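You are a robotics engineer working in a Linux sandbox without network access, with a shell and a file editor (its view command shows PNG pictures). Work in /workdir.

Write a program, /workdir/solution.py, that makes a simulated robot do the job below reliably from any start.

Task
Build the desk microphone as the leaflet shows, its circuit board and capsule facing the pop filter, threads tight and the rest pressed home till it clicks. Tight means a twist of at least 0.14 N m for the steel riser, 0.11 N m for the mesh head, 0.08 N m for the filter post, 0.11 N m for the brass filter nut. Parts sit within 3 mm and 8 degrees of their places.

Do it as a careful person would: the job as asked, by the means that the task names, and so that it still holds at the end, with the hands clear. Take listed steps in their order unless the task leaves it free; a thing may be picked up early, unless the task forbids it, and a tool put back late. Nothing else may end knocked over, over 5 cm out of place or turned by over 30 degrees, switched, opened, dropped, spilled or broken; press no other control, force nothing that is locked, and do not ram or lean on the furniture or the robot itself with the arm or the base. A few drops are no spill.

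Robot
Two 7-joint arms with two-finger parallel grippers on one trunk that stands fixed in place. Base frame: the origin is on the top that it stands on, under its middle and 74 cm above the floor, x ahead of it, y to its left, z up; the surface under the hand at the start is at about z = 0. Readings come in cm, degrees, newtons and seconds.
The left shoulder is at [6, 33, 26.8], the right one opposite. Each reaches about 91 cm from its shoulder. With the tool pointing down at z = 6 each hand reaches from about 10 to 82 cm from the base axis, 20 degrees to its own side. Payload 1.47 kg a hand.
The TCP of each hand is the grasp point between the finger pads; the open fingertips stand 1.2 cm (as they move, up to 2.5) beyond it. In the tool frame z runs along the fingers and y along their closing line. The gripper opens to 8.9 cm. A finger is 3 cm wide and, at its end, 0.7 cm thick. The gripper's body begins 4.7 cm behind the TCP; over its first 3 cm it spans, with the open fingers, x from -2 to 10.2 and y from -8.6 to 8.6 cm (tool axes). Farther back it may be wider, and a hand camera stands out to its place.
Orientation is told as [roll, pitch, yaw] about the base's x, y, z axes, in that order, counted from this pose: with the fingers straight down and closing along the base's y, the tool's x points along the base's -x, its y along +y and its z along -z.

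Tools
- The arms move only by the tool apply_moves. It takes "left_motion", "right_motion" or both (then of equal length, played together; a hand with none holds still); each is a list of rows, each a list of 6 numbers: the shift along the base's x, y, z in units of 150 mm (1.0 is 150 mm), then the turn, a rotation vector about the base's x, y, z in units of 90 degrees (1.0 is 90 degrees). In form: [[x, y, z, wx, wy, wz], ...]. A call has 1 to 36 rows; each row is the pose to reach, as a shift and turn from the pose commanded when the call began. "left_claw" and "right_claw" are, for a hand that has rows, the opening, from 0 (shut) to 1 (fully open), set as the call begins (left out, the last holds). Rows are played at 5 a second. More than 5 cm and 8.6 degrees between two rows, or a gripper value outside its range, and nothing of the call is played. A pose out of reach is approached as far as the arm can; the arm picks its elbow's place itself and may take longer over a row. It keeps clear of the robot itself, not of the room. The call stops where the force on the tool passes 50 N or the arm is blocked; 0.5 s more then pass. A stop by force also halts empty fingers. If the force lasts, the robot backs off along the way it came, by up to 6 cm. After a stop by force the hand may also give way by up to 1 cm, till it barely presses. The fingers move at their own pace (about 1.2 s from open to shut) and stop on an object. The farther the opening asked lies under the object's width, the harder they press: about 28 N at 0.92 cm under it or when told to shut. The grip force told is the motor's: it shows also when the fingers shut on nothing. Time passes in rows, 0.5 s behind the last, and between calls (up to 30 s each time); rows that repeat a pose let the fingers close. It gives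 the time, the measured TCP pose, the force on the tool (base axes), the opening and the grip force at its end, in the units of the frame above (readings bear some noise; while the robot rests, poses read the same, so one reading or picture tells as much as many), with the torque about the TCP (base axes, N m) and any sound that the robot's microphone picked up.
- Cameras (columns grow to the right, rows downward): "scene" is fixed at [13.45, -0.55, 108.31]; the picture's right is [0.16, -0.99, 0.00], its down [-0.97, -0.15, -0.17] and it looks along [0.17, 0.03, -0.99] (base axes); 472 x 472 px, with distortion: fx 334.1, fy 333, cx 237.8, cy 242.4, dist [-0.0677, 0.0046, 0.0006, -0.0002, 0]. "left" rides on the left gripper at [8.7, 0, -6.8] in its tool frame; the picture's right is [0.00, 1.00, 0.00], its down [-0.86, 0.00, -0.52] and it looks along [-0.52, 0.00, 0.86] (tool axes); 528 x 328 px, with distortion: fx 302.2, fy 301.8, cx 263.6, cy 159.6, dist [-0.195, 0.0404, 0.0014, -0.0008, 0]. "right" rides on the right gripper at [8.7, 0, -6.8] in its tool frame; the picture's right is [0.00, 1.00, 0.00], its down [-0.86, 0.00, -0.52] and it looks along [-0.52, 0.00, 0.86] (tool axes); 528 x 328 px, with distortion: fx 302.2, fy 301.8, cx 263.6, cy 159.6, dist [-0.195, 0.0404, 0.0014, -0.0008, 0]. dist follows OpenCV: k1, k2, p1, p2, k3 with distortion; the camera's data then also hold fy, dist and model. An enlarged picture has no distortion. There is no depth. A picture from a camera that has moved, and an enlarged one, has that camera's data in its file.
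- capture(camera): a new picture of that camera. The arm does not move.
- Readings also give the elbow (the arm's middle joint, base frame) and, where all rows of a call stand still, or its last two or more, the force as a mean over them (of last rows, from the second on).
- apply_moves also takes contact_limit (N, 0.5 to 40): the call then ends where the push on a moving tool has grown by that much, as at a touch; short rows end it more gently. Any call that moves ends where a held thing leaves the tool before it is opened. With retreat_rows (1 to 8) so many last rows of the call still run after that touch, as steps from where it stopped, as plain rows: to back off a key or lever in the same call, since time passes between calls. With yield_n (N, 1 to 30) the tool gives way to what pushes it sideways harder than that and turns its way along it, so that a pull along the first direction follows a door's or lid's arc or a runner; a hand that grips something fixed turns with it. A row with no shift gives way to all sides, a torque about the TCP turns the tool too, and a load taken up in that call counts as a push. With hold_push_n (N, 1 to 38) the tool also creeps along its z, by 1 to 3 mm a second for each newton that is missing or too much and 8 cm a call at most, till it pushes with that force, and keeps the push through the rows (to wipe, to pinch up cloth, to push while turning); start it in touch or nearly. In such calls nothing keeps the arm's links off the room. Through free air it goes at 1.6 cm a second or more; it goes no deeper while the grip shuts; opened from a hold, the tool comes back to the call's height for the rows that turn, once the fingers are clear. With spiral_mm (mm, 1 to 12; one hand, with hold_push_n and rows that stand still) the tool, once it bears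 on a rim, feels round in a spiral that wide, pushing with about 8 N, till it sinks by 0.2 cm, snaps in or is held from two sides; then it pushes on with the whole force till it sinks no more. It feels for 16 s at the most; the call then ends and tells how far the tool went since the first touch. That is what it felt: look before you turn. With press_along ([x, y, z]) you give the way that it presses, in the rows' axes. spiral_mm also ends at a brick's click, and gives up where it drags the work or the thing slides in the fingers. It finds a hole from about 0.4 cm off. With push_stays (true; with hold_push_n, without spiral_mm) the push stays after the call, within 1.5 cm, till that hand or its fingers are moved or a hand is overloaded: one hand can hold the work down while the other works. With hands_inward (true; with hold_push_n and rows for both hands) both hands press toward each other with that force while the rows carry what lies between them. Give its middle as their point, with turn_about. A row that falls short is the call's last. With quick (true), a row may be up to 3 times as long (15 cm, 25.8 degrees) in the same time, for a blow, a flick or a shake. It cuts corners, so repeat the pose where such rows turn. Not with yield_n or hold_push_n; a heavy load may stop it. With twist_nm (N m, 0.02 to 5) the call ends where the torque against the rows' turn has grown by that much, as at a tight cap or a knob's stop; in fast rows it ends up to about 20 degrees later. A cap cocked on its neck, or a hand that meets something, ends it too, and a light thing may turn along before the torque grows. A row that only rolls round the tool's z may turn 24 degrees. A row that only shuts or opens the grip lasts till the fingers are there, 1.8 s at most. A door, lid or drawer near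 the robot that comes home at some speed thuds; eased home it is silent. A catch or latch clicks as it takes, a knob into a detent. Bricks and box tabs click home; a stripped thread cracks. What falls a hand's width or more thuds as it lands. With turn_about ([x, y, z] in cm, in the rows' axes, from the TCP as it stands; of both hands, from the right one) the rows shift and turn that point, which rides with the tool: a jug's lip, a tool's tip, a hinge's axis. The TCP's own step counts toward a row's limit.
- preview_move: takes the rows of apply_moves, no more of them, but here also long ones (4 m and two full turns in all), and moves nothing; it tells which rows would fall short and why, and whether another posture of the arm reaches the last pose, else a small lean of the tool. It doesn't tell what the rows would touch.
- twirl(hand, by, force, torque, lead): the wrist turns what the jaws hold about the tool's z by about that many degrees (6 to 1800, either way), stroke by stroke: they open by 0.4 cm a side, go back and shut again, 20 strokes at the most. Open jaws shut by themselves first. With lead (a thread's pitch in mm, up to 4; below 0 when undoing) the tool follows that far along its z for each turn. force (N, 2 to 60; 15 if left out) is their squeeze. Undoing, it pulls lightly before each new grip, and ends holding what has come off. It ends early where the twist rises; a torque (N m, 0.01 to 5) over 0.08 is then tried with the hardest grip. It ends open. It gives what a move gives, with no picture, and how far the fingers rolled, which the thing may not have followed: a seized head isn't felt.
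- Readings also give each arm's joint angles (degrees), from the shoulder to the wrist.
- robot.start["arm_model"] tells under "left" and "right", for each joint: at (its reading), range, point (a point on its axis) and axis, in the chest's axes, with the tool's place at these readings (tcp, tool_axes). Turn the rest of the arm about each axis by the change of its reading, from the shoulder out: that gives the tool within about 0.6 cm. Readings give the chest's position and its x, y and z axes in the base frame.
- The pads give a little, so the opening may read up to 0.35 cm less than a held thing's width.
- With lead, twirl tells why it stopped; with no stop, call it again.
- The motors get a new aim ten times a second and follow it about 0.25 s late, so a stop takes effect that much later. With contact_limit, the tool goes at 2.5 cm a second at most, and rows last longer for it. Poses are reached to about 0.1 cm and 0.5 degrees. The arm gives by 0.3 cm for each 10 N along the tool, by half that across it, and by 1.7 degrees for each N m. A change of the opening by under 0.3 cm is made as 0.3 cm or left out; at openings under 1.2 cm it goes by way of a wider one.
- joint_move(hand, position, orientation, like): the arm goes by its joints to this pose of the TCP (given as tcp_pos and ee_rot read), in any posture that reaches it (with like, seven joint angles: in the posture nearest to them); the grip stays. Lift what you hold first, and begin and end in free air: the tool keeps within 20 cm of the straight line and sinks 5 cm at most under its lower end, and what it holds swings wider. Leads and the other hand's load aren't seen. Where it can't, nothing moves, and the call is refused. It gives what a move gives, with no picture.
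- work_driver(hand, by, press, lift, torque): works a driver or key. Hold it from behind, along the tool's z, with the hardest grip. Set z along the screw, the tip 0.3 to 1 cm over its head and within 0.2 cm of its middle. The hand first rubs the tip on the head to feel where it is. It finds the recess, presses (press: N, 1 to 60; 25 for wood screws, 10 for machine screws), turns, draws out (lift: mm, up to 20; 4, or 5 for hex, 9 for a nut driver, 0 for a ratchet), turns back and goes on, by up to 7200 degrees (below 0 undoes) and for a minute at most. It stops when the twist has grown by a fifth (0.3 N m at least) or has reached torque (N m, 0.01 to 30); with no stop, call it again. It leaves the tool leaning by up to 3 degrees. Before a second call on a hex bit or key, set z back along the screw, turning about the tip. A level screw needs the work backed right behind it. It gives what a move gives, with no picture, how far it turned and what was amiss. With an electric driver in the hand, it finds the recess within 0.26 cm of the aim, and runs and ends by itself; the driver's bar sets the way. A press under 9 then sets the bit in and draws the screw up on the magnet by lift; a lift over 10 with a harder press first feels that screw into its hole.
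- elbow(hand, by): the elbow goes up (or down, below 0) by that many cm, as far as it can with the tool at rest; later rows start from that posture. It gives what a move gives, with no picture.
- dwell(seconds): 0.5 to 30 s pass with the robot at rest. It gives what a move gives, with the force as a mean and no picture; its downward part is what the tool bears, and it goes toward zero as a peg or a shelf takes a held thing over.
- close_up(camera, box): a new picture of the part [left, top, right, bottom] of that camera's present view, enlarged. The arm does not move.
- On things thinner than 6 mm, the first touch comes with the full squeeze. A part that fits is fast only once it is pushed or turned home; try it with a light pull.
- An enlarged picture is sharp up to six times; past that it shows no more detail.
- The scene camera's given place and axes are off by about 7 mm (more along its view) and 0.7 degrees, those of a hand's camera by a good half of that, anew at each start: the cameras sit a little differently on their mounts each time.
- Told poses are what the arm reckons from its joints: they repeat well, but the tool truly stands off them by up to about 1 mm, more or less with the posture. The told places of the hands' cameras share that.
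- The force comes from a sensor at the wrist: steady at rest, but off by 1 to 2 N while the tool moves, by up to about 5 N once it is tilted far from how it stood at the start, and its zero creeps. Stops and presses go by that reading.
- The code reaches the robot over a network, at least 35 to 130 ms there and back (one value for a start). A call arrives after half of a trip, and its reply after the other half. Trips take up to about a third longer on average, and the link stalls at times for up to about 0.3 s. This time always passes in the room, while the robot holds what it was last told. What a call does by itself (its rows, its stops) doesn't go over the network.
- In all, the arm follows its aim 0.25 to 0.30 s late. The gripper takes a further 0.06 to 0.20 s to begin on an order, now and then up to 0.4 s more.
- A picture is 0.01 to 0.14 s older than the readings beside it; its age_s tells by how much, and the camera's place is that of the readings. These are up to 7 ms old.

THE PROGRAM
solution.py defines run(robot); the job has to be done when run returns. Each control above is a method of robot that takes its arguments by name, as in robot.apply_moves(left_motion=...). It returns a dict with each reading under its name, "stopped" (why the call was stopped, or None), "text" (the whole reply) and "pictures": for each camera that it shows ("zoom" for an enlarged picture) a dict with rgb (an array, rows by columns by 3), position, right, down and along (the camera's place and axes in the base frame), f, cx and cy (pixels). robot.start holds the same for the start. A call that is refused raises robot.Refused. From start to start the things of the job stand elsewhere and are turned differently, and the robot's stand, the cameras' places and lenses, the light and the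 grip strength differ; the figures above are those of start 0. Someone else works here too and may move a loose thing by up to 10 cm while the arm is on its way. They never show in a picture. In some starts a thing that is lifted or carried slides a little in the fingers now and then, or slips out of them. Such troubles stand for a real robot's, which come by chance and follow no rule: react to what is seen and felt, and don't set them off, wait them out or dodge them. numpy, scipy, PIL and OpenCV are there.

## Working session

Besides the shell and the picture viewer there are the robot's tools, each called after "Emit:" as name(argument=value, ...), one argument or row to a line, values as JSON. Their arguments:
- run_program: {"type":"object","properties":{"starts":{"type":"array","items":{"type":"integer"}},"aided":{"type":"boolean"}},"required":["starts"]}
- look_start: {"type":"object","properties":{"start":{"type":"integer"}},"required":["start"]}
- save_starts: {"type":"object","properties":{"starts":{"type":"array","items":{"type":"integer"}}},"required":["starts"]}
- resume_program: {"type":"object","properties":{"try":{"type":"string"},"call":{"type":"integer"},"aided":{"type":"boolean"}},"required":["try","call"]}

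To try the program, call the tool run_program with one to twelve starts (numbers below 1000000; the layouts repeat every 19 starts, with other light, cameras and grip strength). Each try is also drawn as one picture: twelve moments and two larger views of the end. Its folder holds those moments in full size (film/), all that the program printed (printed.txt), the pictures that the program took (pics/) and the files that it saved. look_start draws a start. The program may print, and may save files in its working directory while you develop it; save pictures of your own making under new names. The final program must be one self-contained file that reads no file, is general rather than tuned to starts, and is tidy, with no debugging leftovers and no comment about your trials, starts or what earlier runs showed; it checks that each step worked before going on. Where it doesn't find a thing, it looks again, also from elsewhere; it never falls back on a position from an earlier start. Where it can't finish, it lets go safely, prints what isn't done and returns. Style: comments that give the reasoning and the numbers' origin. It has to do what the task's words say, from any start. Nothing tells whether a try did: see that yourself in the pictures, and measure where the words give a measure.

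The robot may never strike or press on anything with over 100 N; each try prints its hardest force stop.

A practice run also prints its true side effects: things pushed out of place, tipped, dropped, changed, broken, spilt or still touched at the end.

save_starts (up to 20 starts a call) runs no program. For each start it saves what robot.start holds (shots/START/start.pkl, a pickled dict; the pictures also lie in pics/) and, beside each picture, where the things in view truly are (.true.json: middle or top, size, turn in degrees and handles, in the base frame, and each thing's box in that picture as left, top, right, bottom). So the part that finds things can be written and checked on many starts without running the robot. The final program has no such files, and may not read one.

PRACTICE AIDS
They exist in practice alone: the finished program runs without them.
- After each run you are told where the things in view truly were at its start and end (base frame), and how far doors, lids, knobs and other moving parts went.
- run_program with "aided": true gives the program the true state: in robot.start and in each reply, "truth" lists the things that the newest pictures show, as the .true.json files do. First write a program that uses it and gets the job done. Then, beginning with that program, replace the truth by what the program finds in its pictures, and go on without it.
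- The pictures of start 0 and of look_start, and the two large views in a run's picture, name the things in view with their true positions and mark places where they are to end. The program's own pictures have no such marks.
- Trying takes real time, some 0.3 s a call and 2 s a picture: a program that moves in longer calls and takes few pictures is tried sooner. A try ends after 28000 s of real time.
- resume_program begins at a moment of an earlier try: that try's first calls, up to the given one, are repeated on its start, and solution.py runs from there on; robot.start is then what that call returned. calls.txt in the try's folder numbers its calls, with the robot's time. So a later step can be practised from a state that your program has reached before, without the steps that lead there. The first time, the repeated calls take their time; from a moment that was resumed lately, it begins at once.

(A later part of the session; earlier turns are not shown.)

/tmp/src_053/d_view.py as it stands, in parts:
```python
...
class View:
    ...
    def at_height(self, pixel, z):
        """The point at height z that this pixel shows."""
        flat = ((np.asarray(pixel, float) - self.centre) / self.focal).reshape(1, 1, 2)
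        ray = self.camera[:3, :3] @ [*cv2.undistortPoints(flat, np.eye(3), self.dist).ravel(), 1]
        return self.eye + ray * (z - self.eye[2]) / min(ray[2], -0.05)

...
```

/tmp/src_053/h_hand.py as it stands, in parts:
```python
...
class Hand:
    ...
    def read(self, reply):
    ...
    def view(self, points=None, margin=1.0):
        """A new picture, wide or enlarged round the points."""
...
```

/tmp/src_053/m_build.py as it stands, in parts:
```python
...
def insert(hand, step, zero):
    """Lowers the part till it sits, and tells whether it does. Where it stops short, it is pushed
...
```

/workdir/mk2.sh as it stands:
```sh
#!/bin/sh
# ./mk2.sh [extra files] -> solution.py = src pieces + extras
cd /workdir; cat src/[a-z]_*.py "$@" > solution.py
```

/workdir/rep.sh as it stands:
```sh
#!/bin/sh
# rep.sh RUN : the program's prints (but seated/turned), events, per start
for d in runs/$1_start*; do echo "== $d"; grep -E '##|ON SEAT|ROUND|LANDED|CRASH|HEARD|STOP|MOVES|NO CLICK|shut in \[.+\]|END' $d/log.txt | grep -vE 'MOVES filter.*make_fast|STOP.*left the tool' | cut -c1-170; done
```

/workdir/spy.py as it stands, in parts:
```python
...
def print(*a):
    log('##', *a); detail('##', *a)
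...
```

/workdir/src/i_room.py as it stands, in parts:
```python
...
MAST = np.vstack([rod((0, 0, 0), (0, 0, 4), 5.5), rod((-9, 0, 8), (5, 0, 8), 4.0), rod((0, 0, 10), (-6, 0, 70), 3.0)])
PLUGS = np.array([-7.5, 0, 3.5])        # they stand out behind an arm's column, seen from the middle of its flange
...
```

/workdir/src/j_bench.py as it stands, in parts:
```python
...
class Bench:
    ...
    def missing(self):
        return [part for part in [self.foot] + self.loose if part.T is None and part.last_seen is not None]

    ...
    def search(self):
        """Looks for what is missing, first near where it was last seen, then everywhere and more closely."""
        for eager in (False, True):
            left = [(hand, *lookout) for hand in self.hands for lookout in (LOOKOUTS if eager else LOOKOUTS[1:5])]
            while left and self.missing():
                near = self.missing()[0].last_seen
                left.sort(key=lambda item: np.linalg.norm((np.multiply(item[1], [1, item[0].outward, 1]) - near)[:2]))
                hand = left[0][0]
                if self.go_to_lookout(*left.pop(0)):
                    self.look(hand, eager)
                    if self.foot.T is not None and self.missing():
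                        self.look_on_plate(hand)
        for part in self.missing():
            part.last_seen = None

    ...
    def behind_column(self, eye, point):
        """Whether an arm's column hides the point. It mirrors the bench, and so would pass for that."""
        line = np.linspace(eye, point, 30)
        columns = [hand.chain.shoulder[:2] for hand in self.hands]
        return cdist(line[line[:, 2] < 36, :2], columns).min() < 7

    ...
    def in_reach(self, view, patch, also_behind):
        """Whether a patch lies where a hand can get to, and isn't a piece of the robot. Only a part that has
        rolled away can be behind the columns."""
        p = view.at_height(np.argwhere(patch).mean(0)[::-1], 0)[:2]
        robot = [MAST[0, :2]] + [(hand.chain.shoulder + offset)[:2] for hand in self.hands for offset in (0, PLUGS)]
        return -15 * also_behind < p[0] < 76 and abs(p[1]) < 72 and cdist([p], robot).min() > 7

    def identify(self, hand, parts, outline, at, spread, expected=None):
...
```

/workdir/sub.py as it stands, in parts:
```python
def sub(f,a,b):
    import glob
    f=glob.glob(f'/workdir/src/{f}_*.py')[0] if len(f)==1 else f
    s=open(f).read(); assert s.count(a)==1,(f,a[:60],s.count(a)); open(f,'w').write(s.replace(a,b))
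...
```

View /tmp/m.png

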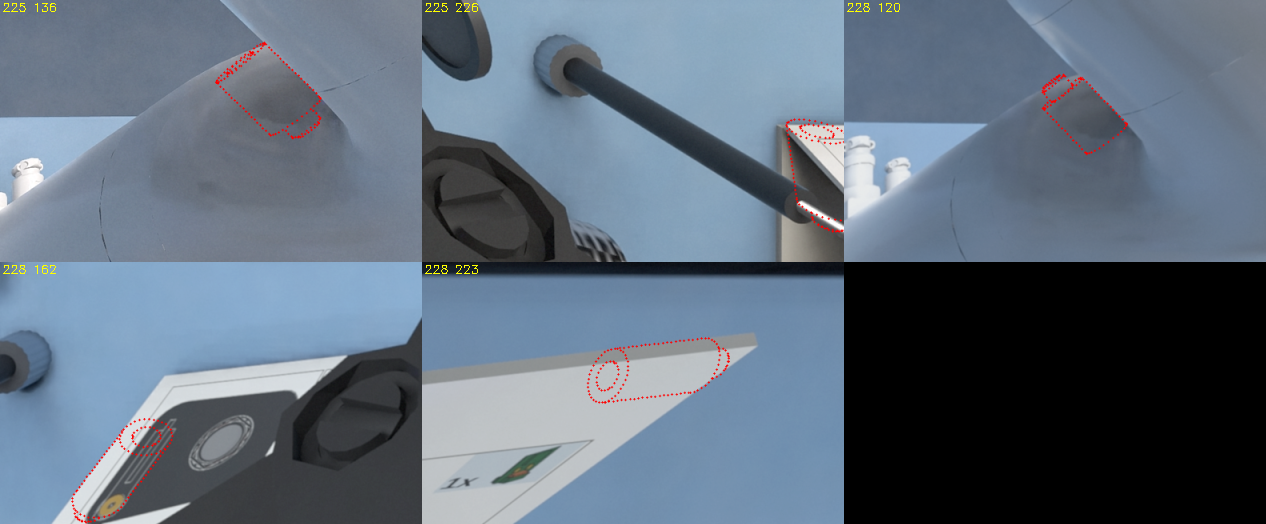

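```bash
cd /workdir; cat > /tmp/t.py <<'EOF'
from sub import sub
sub('j', """        \"\"\"Whether a patch lies where a hand can get to, and isn't a piece of the robot. Only a part that has
        rolled away can be behind the columns.\"\"\"
        p = view.at_height(np.argwhere(patch).mean(0)[::-1], 0)[:2]
        robot = [MAST[0, :2]] + [(hand.chain.shoulder + offset)[:2] for hand in self.hands for offset in (0, PLUGS)]
        return -15 * also_behind < p[0] < 76 and abs(p[1]) < 72 and cdist([p], robot).min() > 7
""", """        \"\"\"Whether a patch lies where a hand can get to, and isn't a piece of the robot. The bench ends
        at x = -6, but only a part that has rolled away gets behind the columns.\"\"\"
        p = view.at_height(np.argwhere(patch).mean(0)[::-1], 0)
        fixtures = [MAST[0, :2]] + [(hand.chain.shoulder + PLUGS)[:2] for hand in self.hands]
        return (-6 * also_behind < p[0] < 76 and abs(p[1]) < 72 and cdist([p[:2]], fixtures).min() > 7
                and not self.behind_column(view.eye, p))
""")
sub('j', """            while left and self.missing():
                near = self.missing()[0].last_seen
""", """            sought = self.missing()
            # Looked at closely, a corner of the leaflet can pass for a steel part, so a weak reading doesn't end the search.
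            while left and (self.missing() or eager and any(part.merit < 0.9 for part in sought)):
                near = (self.missing() + sought)[0].last_seen
""")
EOF
python3 -c "import sys; sys.path.insert(0,'.'); exec(open('/tmp/t.py').read())"; sed -n '/def search/,/last_seen = None/p' src/j_bench.py; grep -hE "identify.* (riser|head|post|frame|filter) " runs/05[0245]_*/log.txt | awk '{for(i=1;i<=NF;i++) if($i ~ /^(riser|head|post|frame|filter)$/) print $i, int($(i+1)*10)/10}' | sort | uniq -c | tr '\n' ';'
```

```text
    def search(self):
        """Looks for what is missing, first near where it was last seen, then everywhere and more closely."""
        for eager in (False, True):
            left = [(hand, *lookout) for hand in self.hands for lookout in (LOOKOUTS if eager else LOOKOUTS[1:5])]
            sought = self.missing()
            # Looked at closely, a corner of the leaflet can pass for a steel part, so a weak reading doesn't end the search.
            while left and (self.missing() or eager and any(part.merit < 0.9 for part in sought)):
                near = (self.missing() + sought)[0].last_seen
                left.sort(key=lambda item: np.linalg.norm((np.multiply(item[1], [1, item[0].outward, 1]) - near)[:2]))
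                hand = left[0][0]
                if self.go_to_lookout(*left.pop(0)):
                    self.look(hand, eager)
                    if self.foot.T is not None and self.missing():
                        self.look_on_plate(hand)
        for part in self.missing():
            part.last_seen = None
      1 filter 0.8;      4 filter 0.9;      4 filter 1;     15 filter 1.1;     17 filter 1.2;      9 filter 1.3;      4 filter 1.4;      1 frame 0.6;      1 frame 0.7;      6 frame 0.9;      3 frame 1;     16 frame 1.1;     29 frame 1.2;      5 frame 1.3;      3 head 0.8;     20 head 0.9;     24 head 1;      5 head 1.1;      2 post 0.7;      1 post 0.8;      6 post 0.9;     13 post 1;     12 post 1.1;     22 post 1.2;      3 riser 0.6;      8 riser 0.7;      5 riser 0.8;     11 riser 0.9;     26 riser 1;     13 riser 1.1;      2 riser 1.2;      1 riser 1.5;
```

```bash
cd /workdir; ./mk2.sh spy.py; python3 -c "import solution"
```

```text
(no output)
```

Emit:
run_program(
  starts=[234,236,237,238,239,243,245,246,247,249,250,251],
  aided=true,
)

```text
start 234: the program ran to its end; ended at 1753 s after 1071 calls; force stops 0; side effects: none; picture: runs/056_start234/film.png
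truly, at the start (base frame, cm): cast microphone foot middle [18.4, 7.6, 1.4], turned -161.0 degrees; circuit board middle [24.2, 21.8, 2.0], turned 67.0 degrees; blue body sleeve middle [28.7, 30.6, 2.5], turned 63.0 degrees; red trim ring middle [46.9, -9.2, 0.3], turned 116.0 degrees; pop filter middle [43.1, -39.6, 3.9], turned 118.0 degrees; steel riser middle [39.1, 9.4, 1.1], turned -175.0 degrees; shock mount middle [39.0, 22.3, 1.3], turned -25.0 degrees; microphone frame middle [9.8, -13.9, 2.0], turned -14.0 degrees; copper capsule deck middle [19.4, -8.5, 1.4], turned -56.0 degrees; gold capsule middle [37.4, -19.2, 0.7], turned -87.0 degrees; mesh head middle [35.9, -7.0, 2.1], turned 104.0 degrees; filter post middle [30.1, -14.9, 7.2], turned -100.0 degrees; brass filter nut middle [26.1, -40.5, 0.7], turned 115.0 degrees; leaflet middle [57.3, 23.0, 13.3], turned -88.0 degrees; solder station heat knob middle [53.0, -49.1, 2.8], turned to 0.0 degrees (shut 0.0, open 270.0); solder station middle [60.2, -55.2, 6.8], turned -100.0 degrees
truly, at the end (base frame, cm): cast microphone foot middle [18.4, 7.5, 1.4], turned -162.0 degrees; blue body sleeve middle [19.9, 9.0, 11.8], turned 177.0 degrees; red trim ring middle [19.9, 9.0, 14.9], turned -51.0 degrees; pop filter middle [12.9, 4.9, 17.7], turned -161.0 degrees; steel riser middle [19.9, 9.0, 4.1], turned 12.0 degrees; shock mount middle [19.9, 9.0, 6.9], turned 173.0 degrees; microphone frame middle [19.9, 9.0, 10.6], turned 19.0 degrees; mesh head middle [19.9, 9.0, 17.9], turned 16.0 degrees; filter post middle [14.2, 1.3, 8.8], turned 94.0 degrees; brass filter nut middle [14.2, 1.3, 15.6], turned 136.0 degrees
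truly, parts that move: solder station heat knob turns from 0 (shut) to 270 (open) degrees: 0 at the start, 0 to 0 on the way, 0 at the end

start 236: the program ran to its end; ended at 1618 s after 992 calls; force stops 0; side effects: none; picture: runs/056_start236/film.png
truly, at the start (base frame, cm): cast microphone foot middle [36.5, 10.7, 1.4], turned -107.0 degrees; circuit board middle [50.3, 44.7, 2.0], turned 59.0 degrees; blue body sleeve middle [35.1, 25.7, 2.5], turned -94.0 degrees; red trim ring middle [25.1, 26.5, 0.3], turned 70.0 degrees; pop filter middle [61.4, -11.4, 3.9], turned -34.0 degrees; steel riser middle [45.2, 37.8, 1.1], turned 2.0 degrees; shock mount middle [49.3, 53.7, 1.3], turned 77.0 degrees; microphone frame middle [43.3, 29.1, 2.0], turned 177.0 degrees; copper capsule deck middle [49.8, 4.5, 1.4], turned -177.0 degrees; gold capsule middle [53.7, -19.7, 0.7], turned 62.0 degrees; mesh head middle [34.8, -2.7, 2.1], turned -2.0 degrees; filter post middle [51.2, -1.6, 7.2], turned -67.0 degrees; brass filter nut middle [24.3, 6.1, 0.7], turned 103.0 degrees; leaflet middle [67.3, 30.7, 13.3], turned -88.0 degrees
truly, at the end (base frame, cm): cast microphone foot middle [36.5, 10.7, 1.4], turned -107.0 degrees; blue body sleeve middle [36.1, 12.8, 11.8], turned 160.0 degrees; red trim ring middle [36.2, 12.8, 14.9], turned -37.0 degrees; pop filter middle [35.4, 4.8, 17.7], turned -107.0 degrees; steel riser middle [36.1, 12.8, 4.1], turned -137.0 degrees; shock mount middle [36.1, 12.8, 6.9], turned -31.0 degrees; microphone frame middle [36.1, 12.8, 10.6], turned 73.0 degrees; copper capsule deck middle [36.1, 12.8, 15.3], turned 75.0 degrees; mesh head middle [36.1, 12.8, 17.9], turned -21.0 degrees; filter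 post middle [39.1, 3.7, 8.8], turned -45.0 degrees; brass filter nut middle [39.1, 3.7, 15.6], turned 119.0 degrees
truly, parts that move: solder station heat knob turns from 0 (shut) to 270 (open) degrees: 0 at the start, 0 to 0 on the way, 0 at the end

start 237: the program ran to its end; ended at 1666 s after 972 calls; force stops 0; side effects: none; picture: runs/056_start237/film.png
truly, at the start (base frame, cm): cast microphone foot middle [17.3, -13.1, 1.4], turned -12.0 degrees; circuit board middle [32.5, 8.3, 2.0], turned -14.0 degrees; blue body sleeve middle [44.7, 40.3, 2.5], turned 61.0 degrees; red trim ring middle [21.7, -26.6, 0.3], turned -137.0 degrees; pop filter middle [24.4, -34.9, 3.9], turned -74.0 degrees; steel riser middle [45.6, -14.3, 1.1], turned 86.0 degrees; shock mount middle [18.6, 14.7, 1.3], turned 78.0 degrees; microphone frame middle [11.5, 0.6, 2.0], turned -86.0 degrees; copper capsule deck middle [11.4, -25.3, 1.4], turned 85.0 degrees; gold capsule middle [44.5, -32.2, 0.7], turned -129.0 degrees; mesh head middle [27.5, -46.9, 2.1], turned -44.0 degrees; filter post middle [41.9, -24.8, 7.2], turned -74.0 degrees; brass filter nut middle [30.5, -18.2, 0.7], turned -62.0 degrees; leaflet middle [63.2, 10.6, 13.3], turned -90.0 degrees; solder station heat knob middle [58.0, -54.1, 2.8], turned to 0.0 degrees (shut 0.0, open 270.0); solder station middle [65.2, -60.2, 6.8], turned -100.0 degrees
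truly, at the end (base frame, cm): cast microphone foot middle [17.3, -13.2, 1.4], turned -12.0 degrees; blue body sleeve middle [15.2, -13.7, 11.8], turned 44.0 degrees; red trim ring middle [15.1, -13.7, 14.9], turned -114.0 degrees; pop filter middle [23.2, -13.7, 17.7], turned -11.0 degrees; steel riser middle [15.2, -13.7, 4.1], turned -67.0 degrees; shock mount middle [15.2, -13.7, 6.9], turned 61.0 degrees; microphone frame middle [15.2, -13.7, 10.6], turned 163.0 degrees; copper capsule deck middle [15.2, -13.7, 15.3], turned -113.0 degrees; mesh head middle [15.2, -13.7, 17.9], turned -61.0 degrees; filter post middle [24.0, -9.8, 8.8], turned -56.0 degrees; brass filter nut middle [24.0, -9.8, 15.6], turned -111.0 degrees
truly, parts that move: solder station heat knob turns from 0 (shut) to 270 (open) degrees: 0 at the start, 0 to 0 on the way, 0 at the end

start 238: the program ran to its end; ended at 1622 s after 959 calls; force stops 0; side effects: none; picture: runs/056_start238/film.png
truly, at the start (base frame, cm): cast microphone foot middle [28.2, 2.2, 1.4], turned -106.0 degrees; circuit board middle [33.9, 36.4, 2.0], turned -161.0 degrees; blue body sleeve middle [27.7, 43.7, 2.5], turned -161.0 degrees; red trim ring middle [17.5, -43.0, 0.3], turned 28.0 degrees; pop filter middle [49.8, -2.5, 3.9], turned -164.0 degrees; steel riser middle [15.7, 25.8, 1.1], turned -159.0 degrees; shock mount middle [38.8, 20.3, 1.3], turned 71.0 degrees; microphone frame middle [24.0, 19.7, 2.0], turned -57.0 degrees; copper capsule deck middle [25.7, -32.0, 1.4], turned -88.0 degrees; gold capsule middle [43.0, -35.9, 0.7], turned -169.0 degrees; mesh head middle [14.5, -11.0, 2.1], turned 86.0 degrees; filter post middle [39.0, -14.7, 7.2], turned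 -80.0 degrees; brass filter nut middle [29.2, -25.1, 0.7], turned -172.0 degrees; solder station heat knob middle [58.0, -49.1, 2.8], turned to 0.0 degrees (shut 0.0, open 270.0); leaflet middle [61.5, 28.3, 13.3], turned -91.0 degrees; solder station middle [65.2, -55.2, 6.8], turned -100.0 degrees
truly, at the end (base frame, cm): cast microphone foot middle [28.2, 2.2, 1.4], turned -107.0 degrees; blue body sleeve middle [27.9, 4.3, 11.8], turned 92.0 degrees; red trim ring middle [27.8, 4.3, 14.9], turned 30.0 degrees; pop filter middle [27.2, -3.7, 17.7], turned -107.0 degrees; steel riser middle [27.8, 4.3, 4.1], turned -136.0 degrees; shock mount middle [27.8, 4.3, 6.9], turned -37.0 degrees; microphone frame middle [27.8, 4.3, 10.6], turned -107.0 degrees; copper capsule deck middle [27.8, 4.3, 15.3], turned 165.0 degrees; mesh head middle [27.8, 4.3, 17.9], turned -53.0 degrees; filter post middle [30.9, -4.8, 8.8], turned -87.0 degrees; brass filter nut middle [30.9, -4.8, 15.6], turned 157.0 degrees
truly, parts that move: solder station heat knob turns from 0 (shut) to 270 (open) degrees: 0 at the start, 0 to 0 on the way, 0 at the end

start 239: the program ran to its end; ended at 1580 s after 943 calls; force stops 0; side effects: none; picture: runs/056_start239/film.png
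truly, at the start (base frame, cm): cast microphone foot middle [17.1, 9.2, 1.4], turned 160.0 degrees; circuit board middle [44.0, 16.5, 2.0], turned -58.0 degrees; blue body sleeve middle [39.5, 32.4, 2.5], turned -42.0 degrees; red trim ring middle [36.6, -8.8, 0.3], turned 144.0 degrees; pop filter middle [10.4, -20.5, 3.9], turned -160.0 degrees; steel riser middle [31.6, 26.8, 1.1], turned -151.0 degrees; shock mount middle [21.5, -9.5, 1.3], turned 135.0 degrees; microphone frame middle [47.3, 5.3, 2.0], turned 74.0 degrees; copper capsule deck middle [34.5, 0.6, 1.4], turned -24.0 degrees; gold capsule middle [36.4, -33.2, 0.7], turned 172.0 degrees; mesh head middle [55.9, -16.1, 2.1], turned -14.0 degrees; filter post middle [42.8, -16.6, 7.2], turned -124.0 degrees; brass filter nut middle [29.8, -20.0, 0.7], turned 11.0 degrees; leaflet middle [67.2, 14.4, 13.3], turned -89.0 degrees
truly, at the end (base frame, cm): cast microphone foot middle [17.1, 9.1, 1.4], turned 160.0 degrees; blue body sleeve middle [19.2, 9.5, 11.8], turned 116.0 degrees; red trim ring middle [19.2, 9.4, 14.9], turned -57.0 degrees; pop filter middle [11.2, 10.5, 17.7], turned 161.0 degrees; steel riser middle [19.2, 9.4, 4.1], turned -13.0 degrees; shock mount middle [19.2, 9.4, 6.9], turned -66.0 degrees; microphone frame middle [19.2, 9.4, 10.6], turned -22.0 degrees; copper capsule deck middle [19.2, 9.4, 15.3], turned 134.0 degrees; mesh head middle [19.2, 9.4, 17.9], turned -24.0 degrees; filter post middle [10.0, 6.8, 8.8], turned -93.0 degrees; brass filter nut middle [10.0, 6.8, 15.6], turned 143.0 degrees
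truly, parts that move: solder station heat knob turns from 0 (shut) to 270 (open) degrees: 0 at the start, 0 to 0 on the way, 0 at the end

start 243: the program ran to its end; ended at 1446 s after 849 calls; force stops 0; side effects: none; picture: runs/056_start243/film.png
truly, at the start (base frame, cm): cast microphone foot middle [39.4, 1.2, 1.4], turned -156.0 degrees; circuit board middle [36.6, 35.2, 2.0], turned 179.0 degrees; blue body sleeve middle [38.4, 51.7, 2.5], turned 53.0 degrees; red trim ring middle [18.2, 10.4, 0.3], turned 125.0 degrees; pop filter middle [22.9, -29.6, 3.9], turned -12.0 degrees; steel riser middle [27.2, 19.5, 1.1], turned -7.0 degrees; shock mount middle [15.0, 22.1, 1.3], turned 118.0 degrees; microphone frame middle [40.9, 25.4, 2.0], turned 94.0 degrees; copper capsule deck middle [24.5, -16.5, 1.4], turned -60.0 degrees; gold capsule middle [46.6, -23.0, 0.7], turned -83.0 degrees; mesh head middle [14.8, -23.9, 2.1], turned 37.0 degrees; filter post middle [52.3, -12.8, 7.2], turned -57.0 degrees; brass filter nut middle [26.5, -9.5, 0.7], turned 81.0 degrees; leaflet middle [64.0, 17.4, 13.3], turned -93.0 degrees; solder station heat knob middle [63.0, -44.1, 2.8], turned to 0.0 degrees (shut 0.0, open 270.0)
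truly, at the end (base frame, cm): cast microphone foot middle [39.4, 1.2, 1.4], turned -157.0 degrees; blue body sleeve middle [40.7, 2.9, 11.8], turned -105.0 degrees; red trim ring middle [40.8, 2.9, 14.9], turned -32.0 degrees; pop filter middle [34.2, -1.9, 17.7], turned -156.0 degrees; steel riser middle [40.8, 2.8, 4.1], turned -129.0 degrees; shock mount middle [40.8, 2.8, 6.9], turned -40.0 degrees; microphone frame middle [40.8, 2.8, 10.6], turned 23.0 degrees; copper capsule deck middle [40.8, 2.8, 15.3], turned 163.0 degrees; mesh head middle [40.8, 2.8, 17.9], turned -33.0 degrees; filter post middle [35.8, -5.4, 8.8], turned -44.0 degrees; brass filter nut middle [35.8, -5.4, 15.6], turned 77.0 degrees
truly, parts that move: solder station heat knob turns from 0 (shut) to 270 (open) degrees: 0 at the start, 0 to 0 on the way, 0 at the end

start 245: the program ran to its end; ended at 1416 s after 831 calls; force stops 0; side effects: none; picture: runs/056_start245/film.png
truly, at the start (base frame, cm): cast microphone foot middle [24.4, 9.2, 1.4], turned 3.0 degrees; circuit board middle [17.0, 24.1, 2.0], turned 0.0 degrees; blue body sleeve middle [9.2, 7.4, 2.5], turned -33.0 degrees; red trim ring middle [38.3, 6.3, 0.3], turned -65.0 degrees; pop filter middle [48.2, -23.1, 3.9], turned 130.0 degrees; steel riser middle [41.8, -0.1, 1.1], turned 174.0 degrees; shock mount middle [49.5, 33.2, 1.3], turned 142.0 degrees; microphone frame middle [38.1, 18.9, 2.0], turned -28.0 degrees; copper capsule deck middle [23.1, -2.7, 1.4], turned -21.0 degrees; gold capsule middle [31.3, -4.5, 0.7], turned 44.0 degrees; mesh head middle [8.9, -8.0, 2.1], turned -77.0 degrees; filter post middle [48.1, -6.3, 7.2], turned -122.0 degrees; brass filter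 nut middle [49.0, -40.5, 0.7], turned 136.0 degrees; leaflet middle [67.0, 16.5, 13.3], turned -93.0 degrees
truly, at the end (base frame, cm): cast microphone foot middle [24.4, 9.2, 1.4], turned 3.0 degrees; blue body sleeve middle [22.6, 8.1, 11.8], turned -30.0 degrees; red trim ring middle [22.5, 8.1, 14.9], turned -62.0 degrees; pop filter middle [30.3, 10.1, 17.7], turned 4.0 degrees; steel riser middle [22.5, 8.1, 4.1], turned 128.0 degrees; shock mount middle [22.5, 8.1, 6.9], turned 145.0 degrees; microphone frame middle [22.5, 8.1, 10.6], turned -177.0 degrees; copper capsule deck middle [22.5, 8.1, 15.3], turned -20.0 degrees; gold capsule middle [22.5, 8.1, 17.8], turned -177.0 degrees; mesh head middle [22.5, 8.1, 17.9], turned -177.0 degrees; filter post middle [30.0, 14.1, 8.8], turned -108.0 degrees; brass filter nut middle [30.0, 14.1, 15.6], turned -138.0 degrees
truly, parts that move: solder station heat knob turns from 0 (shut) to 270 (open) degrees: 0 at the start, 0 to 0 on the way, 0 at the end

start 246: the program ran to its end; ended at 1679 s after 953 calls; force stops 0; side effects: none; picture: runs/056_start246/film.png
truly, at the start (base frame, cm): cast microphone foot middle [20.5, -1.2, 1.4], turned -5.0 degrees; circuit board middle [34.2, 28.0, 2.0], turned 169.0 degrees; blue body sleeve middle [34.7, 11.7, 2.5], turned 63.0 degrees; red trim ring middle [19.9, -32.9, 0.3], turned 170.0 degrees; steel riser middle [14.6, 15.1, 1.1], turned -159.0 degrees; shock mount middle [34.9, 36.6, 1.3], turned 161.0 degrees; microphone frame middle [34.4, -5.8, 2.0], turned -56.0 degrees; copper capsule deck middle [43.2, -13.6, 1.4], turned -110.0 degrees; gold capsule middle [36.5, 4.6, 0.7], turned -103.0 degrees; mesh head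 middle [10.1, -19.6, 2.1], turned -12.0 degrees; filter post middle [26.6, -24.3, 7.2], turned -86.0 degrees; brass filter nut middle [24.6, -14.5, 0.7], turned -4.0 degrees; leaflet middle [58.5, 14.9, 13.3], turned -90.0 degrees; solder station heat knob middle [53.0, -54.1, 2.8], turned to 0.0 degrees (shut 0.0, open 270.0); solder station middle [60.2, -60.2, 6.8], turned -100.0 degrees
truly, at the end (base frame, cm): cast microphone foot middle [20.5, -1.3, 1.4], turned -5.0 degrees; blue body sleeve middle [18.6, -2.1, 11.8], turned 56.0 degrees; red trim ring middle [18.5, -2.1, 14.9], turned 52.0 degrees; pop filter middle [26.5, -1.1, 17.7], turned -5.0 degrees; shock mount middle [18.5, -2.1, 6.9], turned 155.0 degrees; microphone frame middle [18.5, -2.1, 10.6], turned -6.0 degrees; mesh head middle [18.5, -2.1, 17.9], turned -28.0 degrees; filter post middle [26.8, 2.8, 8.8], turned 4.0 degrees; brass filter nut middle [26.8, 2.8, 15.6], turned -26.0 degrees
truly, parts that move: solder station heat knob turns from 0 (shut) to 270 (open) degrees: 0 at the start, 0 to 0 on the way, 0 at the end

start 247: the program ran to its end; ended at 1484 s after 846 calls; force stops 0; side effects: none; picture: runs/056_start247/film.png
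truly, at the start (base frame, cm): cast microphone foot middle [40.1, 6.7, 1.4], turned 8.0 degrees; circuit board middle [22.9, 11.4, 2.0], turned -117.0 degrees; blue body sleeve middle [34.0, 32.1, 2.5], turned -63.0 degrees; pop filter middle [39.6, -26.0, 3.9], turned 148.0 degrees; steel riser middle [20.9, 6.2, 1.1], turned 6.0 degrees; shock mount middle [35.5, 41.6, 1.3], turned 99.0 degrees; microphone frame middle [18.6, -2.4, 2.0], turned 58.0 degrees; copper capsule deck middle [27.2, -18.5, 1.4], turned -92.0 degrees; gold capsule middle [52.7, -20.6, 0.7], turned -24.0 degrees; mesh head middle [49.5, -9.1, 2.1], turned 176.0 degrees; filter post middle [57.5, -6.2, 7.2], turned -81.0 degrees; brass filter nut middle [35.0, -5.5, 0.7], turned -67.0 degrees; leaflet middle [65.6, 23.6, 13.3], turned -84.0 degrees
truly, at the end (base frame, cm): cast microphone foot middle [40.1, 6.7, 1.4], turned 8.0 degrees; blue body sleeve middle [38.3, 5.5, 11.8], turned -56.0 degrees; red trim ring middle [38.3, 5.5, 14.9], turned 92.0 degrees; pop filter middle [45.9, 8.2, 17.7], turned 8.0 degrees; steel riser middle [38.3, 5.4, 4.1], turned 96.0 degrees; shock mount middle [38.3, 5.4, 6.9], turned 107.0 degrees; microphone frame middle [38.3, 5.4, 10.6], turned -173.0 degrees; copper capsule deck middle [38.3, 5.5, 15.3], turned -84.0 degrees; mesh head middle [38.3, 5.5, 17.9], turned -58.0 degrees; filter post middle [45.3, 12.0, 8.8], turned -1.0 degrees; brass filter nut middle [45.3, 12.0, 15.6], turned 93.0 degrees
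truly, parts that move: solder station heat knob turns from 0 (shut) to 270 (open) degrees: 0 at the start, 0 to 0 on the way, 0 at the end

start 249: the program ran to its end; ended at 1437 s after 825 calls; force stops 0; side effects: none; picture: runs/056_start249/film.png
truly, at the start (base frame, cm): cast microphone foot middle [19.1, -13.2, 1.4], turned 15.0 degrees; circuit board middle [28.6, 7.8, 2.0], turned -62.0 degrees; blue body sleeve middle [33.0, 20.6, 2.5], turned 120.0 degrees; red trim ring middle [38.9, -48.4, 0.3], turned -51.0 degrees; pop filter middle [39.3, -0.6, 3.9], turned -100.0 degrees; steel riser middle [20.8, 4.4, 1.1], turned -44.0 degrees; shock mount middle [31.3, 31.0, 1.3], turned 39.0 degrees; microphone frame middle [43.5, -11.9, 2.0], turned -126.0 degrees; copper capsule deck middle [52.6, -7.0, 1.4], turned -47.0 degrees; gold capsule middle [22.7, -31.8, 0.7], turned 10.0 degrees; mesh head middle [34.4, -23.3, 2.1], turned -49.0 degrees; filter post middle [45.3, -20.3, 7.2], turned -53.0 degrees; brass filter nut middle [33.0, -13.7, 0.7], turned -132.0 degrees; solder station heat knob middle [58.0, -54.1, 2.8], turned to 0.0 degrees (shut 0.0, open 270.0); solder station middle [65.2, -60.2, 6.8], turned -100.0 degrees; leaflet middle [60.5, 20.1, 13.3], turned -86.0 degrees
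truly, at the end (base frame, cm): cast microphone foot middle [19.2, -13.2, 1.4], turned 14.0 degrees; blue body sleeve middle [17.6, -14.6, 11.8], turned 134.0 degrees; red trim ring middle [17.5, -14.6, 14.9], turned -37.0 degrees; pop filter middle [24.8, -11.1, 17.7], turned 15.0 degrees; steel riser middle [17.6, -14.6, 4.1], turned -161.0 degrees; shock mount middle [17.6, -14.6, 6.9], turned 53.0 degrees; microphone frame middle [17.6, -14.6, 10.6], turned -166.0 degrees; copper capsule deck middle [17.6, -14.6, 15.3], turned -3.0 degrees; mesh head middle [17.6, -14.6, 17.9], turned -38.0 degrees; filter post middle [23.7, -7.2, 8.8], turned 31.0 degrees; brass filter nut middle [23.7, -7.2, 15.6], turned -63.0 degrees
truly, parts that move: solder station heat knob turns from 0 (shut) to 270 (open) degrees: 0 at the start, 0 to 0 on the way, 0 at the end

start 250: the program ran to its end; ended at 1567 s after 917 calls; force stops 0; side effects: none; picture: runs/056_start250/film.png
truly, at the start (base frame, cm): cast microphone foot middle [36.4, 3.0, 1.4], turned 11.0 degrees; circuit board middle [46.6, 22.0, 2.0], turned 3.0 degrees; blue body sleeve middle [40.7, 40.5, 2.5], turned 154.0 degrees; red trim ring middle [8.7, -5.5, 0.3], turned 137.0 degrees; pop filter middle [38.7, -19.4, 3.9], turned 115.0 degrees; steel riser middle [18.8, 11.3, 1.1], turned 11.0 degrees; shock mount middle [34.9, 29.5, 1.3], turned -44.0 degrees; microphone frame middle [20.8, -2.8, 2.0], turned 64.0 degrees; copper capsule deck middle [53.5, -4.2, 1.4], turned 50.0 degrees; gold capsule middle [39.6, -27.6, 0.7], turned 169.0 degrees; mesh head middle [61.8, -4.2, 2.1], turned 28.0 degrees; filter post middle [45.3, -9.3, 7.2], turned -94.0 degrees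; brass filter nut middle [29.3, -10.9, 0.7], turned -114.0 degrees; leaflet middle [63.3, 29.1, 13.3], turned -96.0 degrees; solder station heat knob middle [63.0, -44.1, 2.8], turned to 0.0 degrees (shut 0.0, open 270.0)
truly, at the end (base frame, cm): cast microphone foot middle [36.4, 3.0, 1.4], turned 11.0 degrees; blue body sleeve middle [34.7, 1.7, 11.8], turned 165.0 degrees; red trim ring middle [34.8, 1.7, 14.9], turned -173.0 degrees; pop filter middle [42.1, 4.9, 17.7], turned 11.0 degrees; steel riser middle [34.7, 1.7, 4.1], turned 10.0 degrees; shock mount middle [34.7, 1.7, 6.9], turned -34.0 degrees; microphone frame middle [34.7, 1.7, 10.6], turned -170.0 degrees; mesh head middle [34.7, 1.7, 17.9], turned -78.0 degrees; filter post middle [41.3, 8.6, 8.8], turned 6.0 degrees; brass filter nut middle [41.3, 8.6, 15.6], turned -131.0 degrees
truly, parts that move: solder station heat knob turns from 0 (shut) to 270 (open) degrees: 0 at the start, 0 to 0 on the way, 0 at the end

start 251: the program ran to its end; ended at 1580 s after 948 calls; force stops 0; side effects: none; picture: runs/056_start251/film.png
truly, at the start (base frame, cm): cast microphone foot middle [20.1, -3.8, 1.4], turned 119.0 degrees; circuit board middle [33.1, 5.0, 2.0], turned 164.0 degrees; blue body sleeve middle [38.3, 27.9, 2.5], turned 168.0 degrees; red trim ring middle [46.6, -23.3, 0.3], turned 134.0 degrees; steel riser middle [31.8, -27.8, 1.1], turned -71.0 degrees; shock mount middle [16.8, 23.9, 1.3], turned 42.0 degrees; microphone frame middle [39.9, -12.8, 2.0], turned 166.0 degrees; copper capsule deck middle [42.7, 10.4, 1.4], turned -59.0 degrees; gold capsule middle [54.8, -13.5, 0.7], turned 15.0 degrees; filter post middle [38.6, -20.9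, 7.2], turned -59.0 degrees; brass filter nut middle [33.5, -18.9, 0.7], turned 89.0 degrees; leaflet middle [64.5, 14.1, 13.3], turned -101.0 degrees
truly, at the end (base frame, cm): cast microphone foot middle [20.0, -3.9, 1.4], turned 120.0 degrees; blue body sleeve middle [21.8, -5.0, 11.8], turned -74.0 degrees; red trim ring middle [21.8, -5.1, 14.9], turned -108.0 degrees; pop filter middle [16.5, 0.9, 17.7], turned 120.0 degrees; steel riser middle [21.8, -5.0, 4.1], turned 44.0 degrees; shock mount middle [21.8, -5.0, 6.9], turned 161.0 degrees; microphone frame middle [21.8, -5.0, 10.6], turned -61.0 degrees; copper capsule deck middle [21.8, -5.0, 15.3], turned 60.0 degrees; gold capsule middle [21.8, -5.0, 17.8], turned -61.0 degrees; mesh head middle [21.8, -5.0, 17.9], turned -96.0 degrees; filter post middle [13.1, -1.0, 8.8], turned 81.0 degrees; brass filter nut middle [13.1, -1.0, 15.6], turned -88.0 degrees
truly, parts that move: solder station heat knob turns from 0 (shut) to 270 (open) degrees: 0 at the start, 0 to 0 on the way, 0 at the end
```

```bash
cd /workdir; ./rep.sh 056 | grep -v -E "END|MOVES" | cut -c1-130; for d in runs/05[0246]_*; do grep FINAL $d/log.txt | python3 -c "
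import sys,re
l=sys.stdin.read()
print('${d:5}'.replace('start',''),*[re.search(n+r'[^;]*y(-?\d+)',l)[1] if re.search(n+r'[^;]*y(-?\d+)',l) else '?' for n in ('frame','board','capsule','filter')],end=' | ')"; done
```

```text
== runs/056_start234
[274 466s] ## Setback: the sleeve slipped out of the fingers.
[311 523s] ## Setback: the sleeve has been moved.
[327 545s] ## Setback: the sleeve slipped out of the fingers.
[692 1175s] ## Setback: there is no way to carry the filter.
== runs/056_start236
[46 62s]    shut in ['frame']
[246 404s] ## Setback: the frame lies otherwise than it seemed.
== runs/056_start237
[129 230s]    shut in ['frame', 'deck']
[135 246s] ## Setback: the deck has been moved.
[142 252s] ## Setback: the frame has been moved.
[581 1020s] ## Setback: the right arm didn't get to where it was sent.
[594 1043s]    ON SEAT head True [15.2, -13.7, 18.2]
== runs/056_start238
[49 74s] ## Setback: the right arm can't take the riser that way.
[51 79s] ## Setback: the right arm can't take the riser that way.
[54 88s] ## Setback: the left arm can't take the riser that way.
[196 346s] ## Setback: the jaws missed the mount.
[730 1257s]    HEARD heard: thud build_in/carry
[731 1259s] ## Setback: the nut slipped out of the fingers.
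== runs/056_start239
== runs/056_start243
[186 315s] ## Setback: the frame has been moved.
== runs/056_start245
== runs/056_start246
[78 132s]    shut in ['head']
[81 151s] ## Setback: the left arm can't take the head that way.
[83 156s] ## Setback: the left arm can't take the head that way.
[118 229s] ## Setback: the riser slipped out of the fingers.
[485 867s]    HEARD heard: thud put_down/carry
[486 869s] ## Setback: the ring slipped out of the fingers.
== runs/056_start247
[393 680s] ## Setback: the ring slipped out of the fingers.
== runs/056_start249
== runs/056_start250
[470 803s] ## Setback: the head slipped out of the fingers.
[490 829s] ## Setback: the head slipped out of the fingers.
== runs/056_start251
[46 62s]    shut in ['head']
[360 600s]    HEARD heard: thud put_down/carry
[361 602s] ## Setback: the capsule slipped out of the fingers.
[487 799s] ## Setback: the head slipped out of the fingers.
050_76 -1 -1 -1 0 | 050_77 -3 -2 0 0 | 050_78 -1 -1 0 0 | 050_79 -1 -1 0 1 | 050_80 0 0 1 1 | 050_81 0 0 0 1 | 050_82 0 2 -1 0 | 050_83 -1 -1 -1 1 | 050_84 23 -74 -11 73 | 050_85 0 0 0 1 | 050_86 -1 -1 -1 1 | 050_87 0 0 0 1 | 052_104 1 1 1 1 | 052_105 1 1 0 1 | 052_106 0 0 0 1 | 052_88 0 -1 0 0 | 052_89 0 0 1 1 | 052_90 -1 -1 -1 0 | 052_91 0 0 0 1 | 052_92 0 0 0 0 | 052_93 0 -1 0 0 | 052_94 0 1 0 0 | 052_98 -1 -1 -1 0 | 052_99 0 0 1 1 | 054_212 1 1 -1 1 | 054_213 1 1 0 0 | 054_214 -1 -1 0 0 | 054_215 -1 0 74 -81 | 054_216 0 0 0 1 | 054_217 1 1 -1 0 | 054_218 -2 -3 -1 0 | 054_219 -1 0 0 0 | 054_220 -1 -1 -1 0 | 054_221 -2 -2 0 0 | 054_222 1 1 0 1 | 054_223 0 0 0 1 | 056_234 1 1 0 1 | 056_236 0 -1 0 0 | 056_237 -5 -5 -4 1 | 056_238 0 0 0 0 | 056_239 -2 -2 -2 1 | 056_243 0 0 0 1 | 056_245 0 0 0 1 | 056_246 -1 -1 -2 0 | 056_247 -1 -1 0 0 | 056_249 0 0 0 1 | 056_250 -1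 0 0 0 | 056_251 -1 -1 -1 0 | 
```

```bash
cd /workdir && ls && ls src && wc -l src/* && grep -n BUILT runs/056_start237/log.txt | head -40
```

```text
__pycache__
cams0.pkl
clut.py
dev.py
dims.pkl
drop.py
dropseat.py
exp1.py
exp_base.py
exp_common.py
exp_common2.py
explore1.py
explore2.py
f1.py
f2.py
held.py
heldset.py
inner.py
lastlog.sh
layouts.py
lib0.py
m1.py
m2.py
m3.py
m4.py
m5.py
m6.py
m7.py
meas.py
mk.sh
mk2.sh
mont.py
nd.py
nutexp.py
odd.py
pics
plansim.py
r.py
r1.py
rep.sh
runs
s1.py
shots
slips.py
solution.py
spy.py
src
start0
state.py
stats.py
stress.py
sub.py
thr.py
tr.py
x1.py
a_geom.py
b_shapes.py
c_parts.py
d_view.py
e_arm.py
f_find.py
g_lens.py
h_hand.py
i_room.py
j_bench.py
k_plan.py
l_work.py
m_build.py
n_run.py
   120 src/a_geom.py
   148 src/b_shapes.py
   122 src/c_parts.py
   189 src/d_view.py
    76 src/e_arm.py
   140 src/f_find.py
    47 src/g_lens.py
   224 src/h_hand.py
   141 src/i_room.py
   255 src/j_bench.py
   275 src/k_plan.py
    91 src/l_work.py
   410 src/m_build.py
   105 src/n_run.py
  2343 total
79:[274 505s]    BUILT riser [ 0.1  -0.05 -0.02] tilt 0.2/0
87:[311 565s]    BUILT mount [ 0.09 -0.1  -0.06] tilt 0.2/0
95:[348 627s]    BUILT frame [ 0.04 -0.11 -0.06] tilt 0.2/0 yaw 0.1
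104:[376 668s]    BUILT board [ 0.08 -0.13 -0.07] tilt 0.1/0 yaw -0.6
113:[405 717s]    BUILT sleeve [-0.01 -0.05 -0.07] tilt 0.1/0
121:[441 768s]    BUILT deck [ 0.09 -0.05 -0.07] tilt 0.1/0
133:[500 868s]    BUILT capsule [ 0.07 -0.15 -0.06] tilt 0.2/0 yaw -0.5
142:[529 915s]    BUILT ring [-0.02 -0.08 -0.08] tilt 0.2/0
159:[628 1111s]    BUILT head [ 0.04 -0.   -0.03] tilt 0.1/0
168:[699 1236s]    BUILT post [-0.19 -0.04 -0.05] tilt 0.1/0
183:[750 1313s]    BUILT filter [0.17 0.49 0.55] tilt 0.0/11 yaw -0.6
204:[969 1659s]    BUILT nut [ 0.01 -0.05 -0.08] tilt 0.2/0
```

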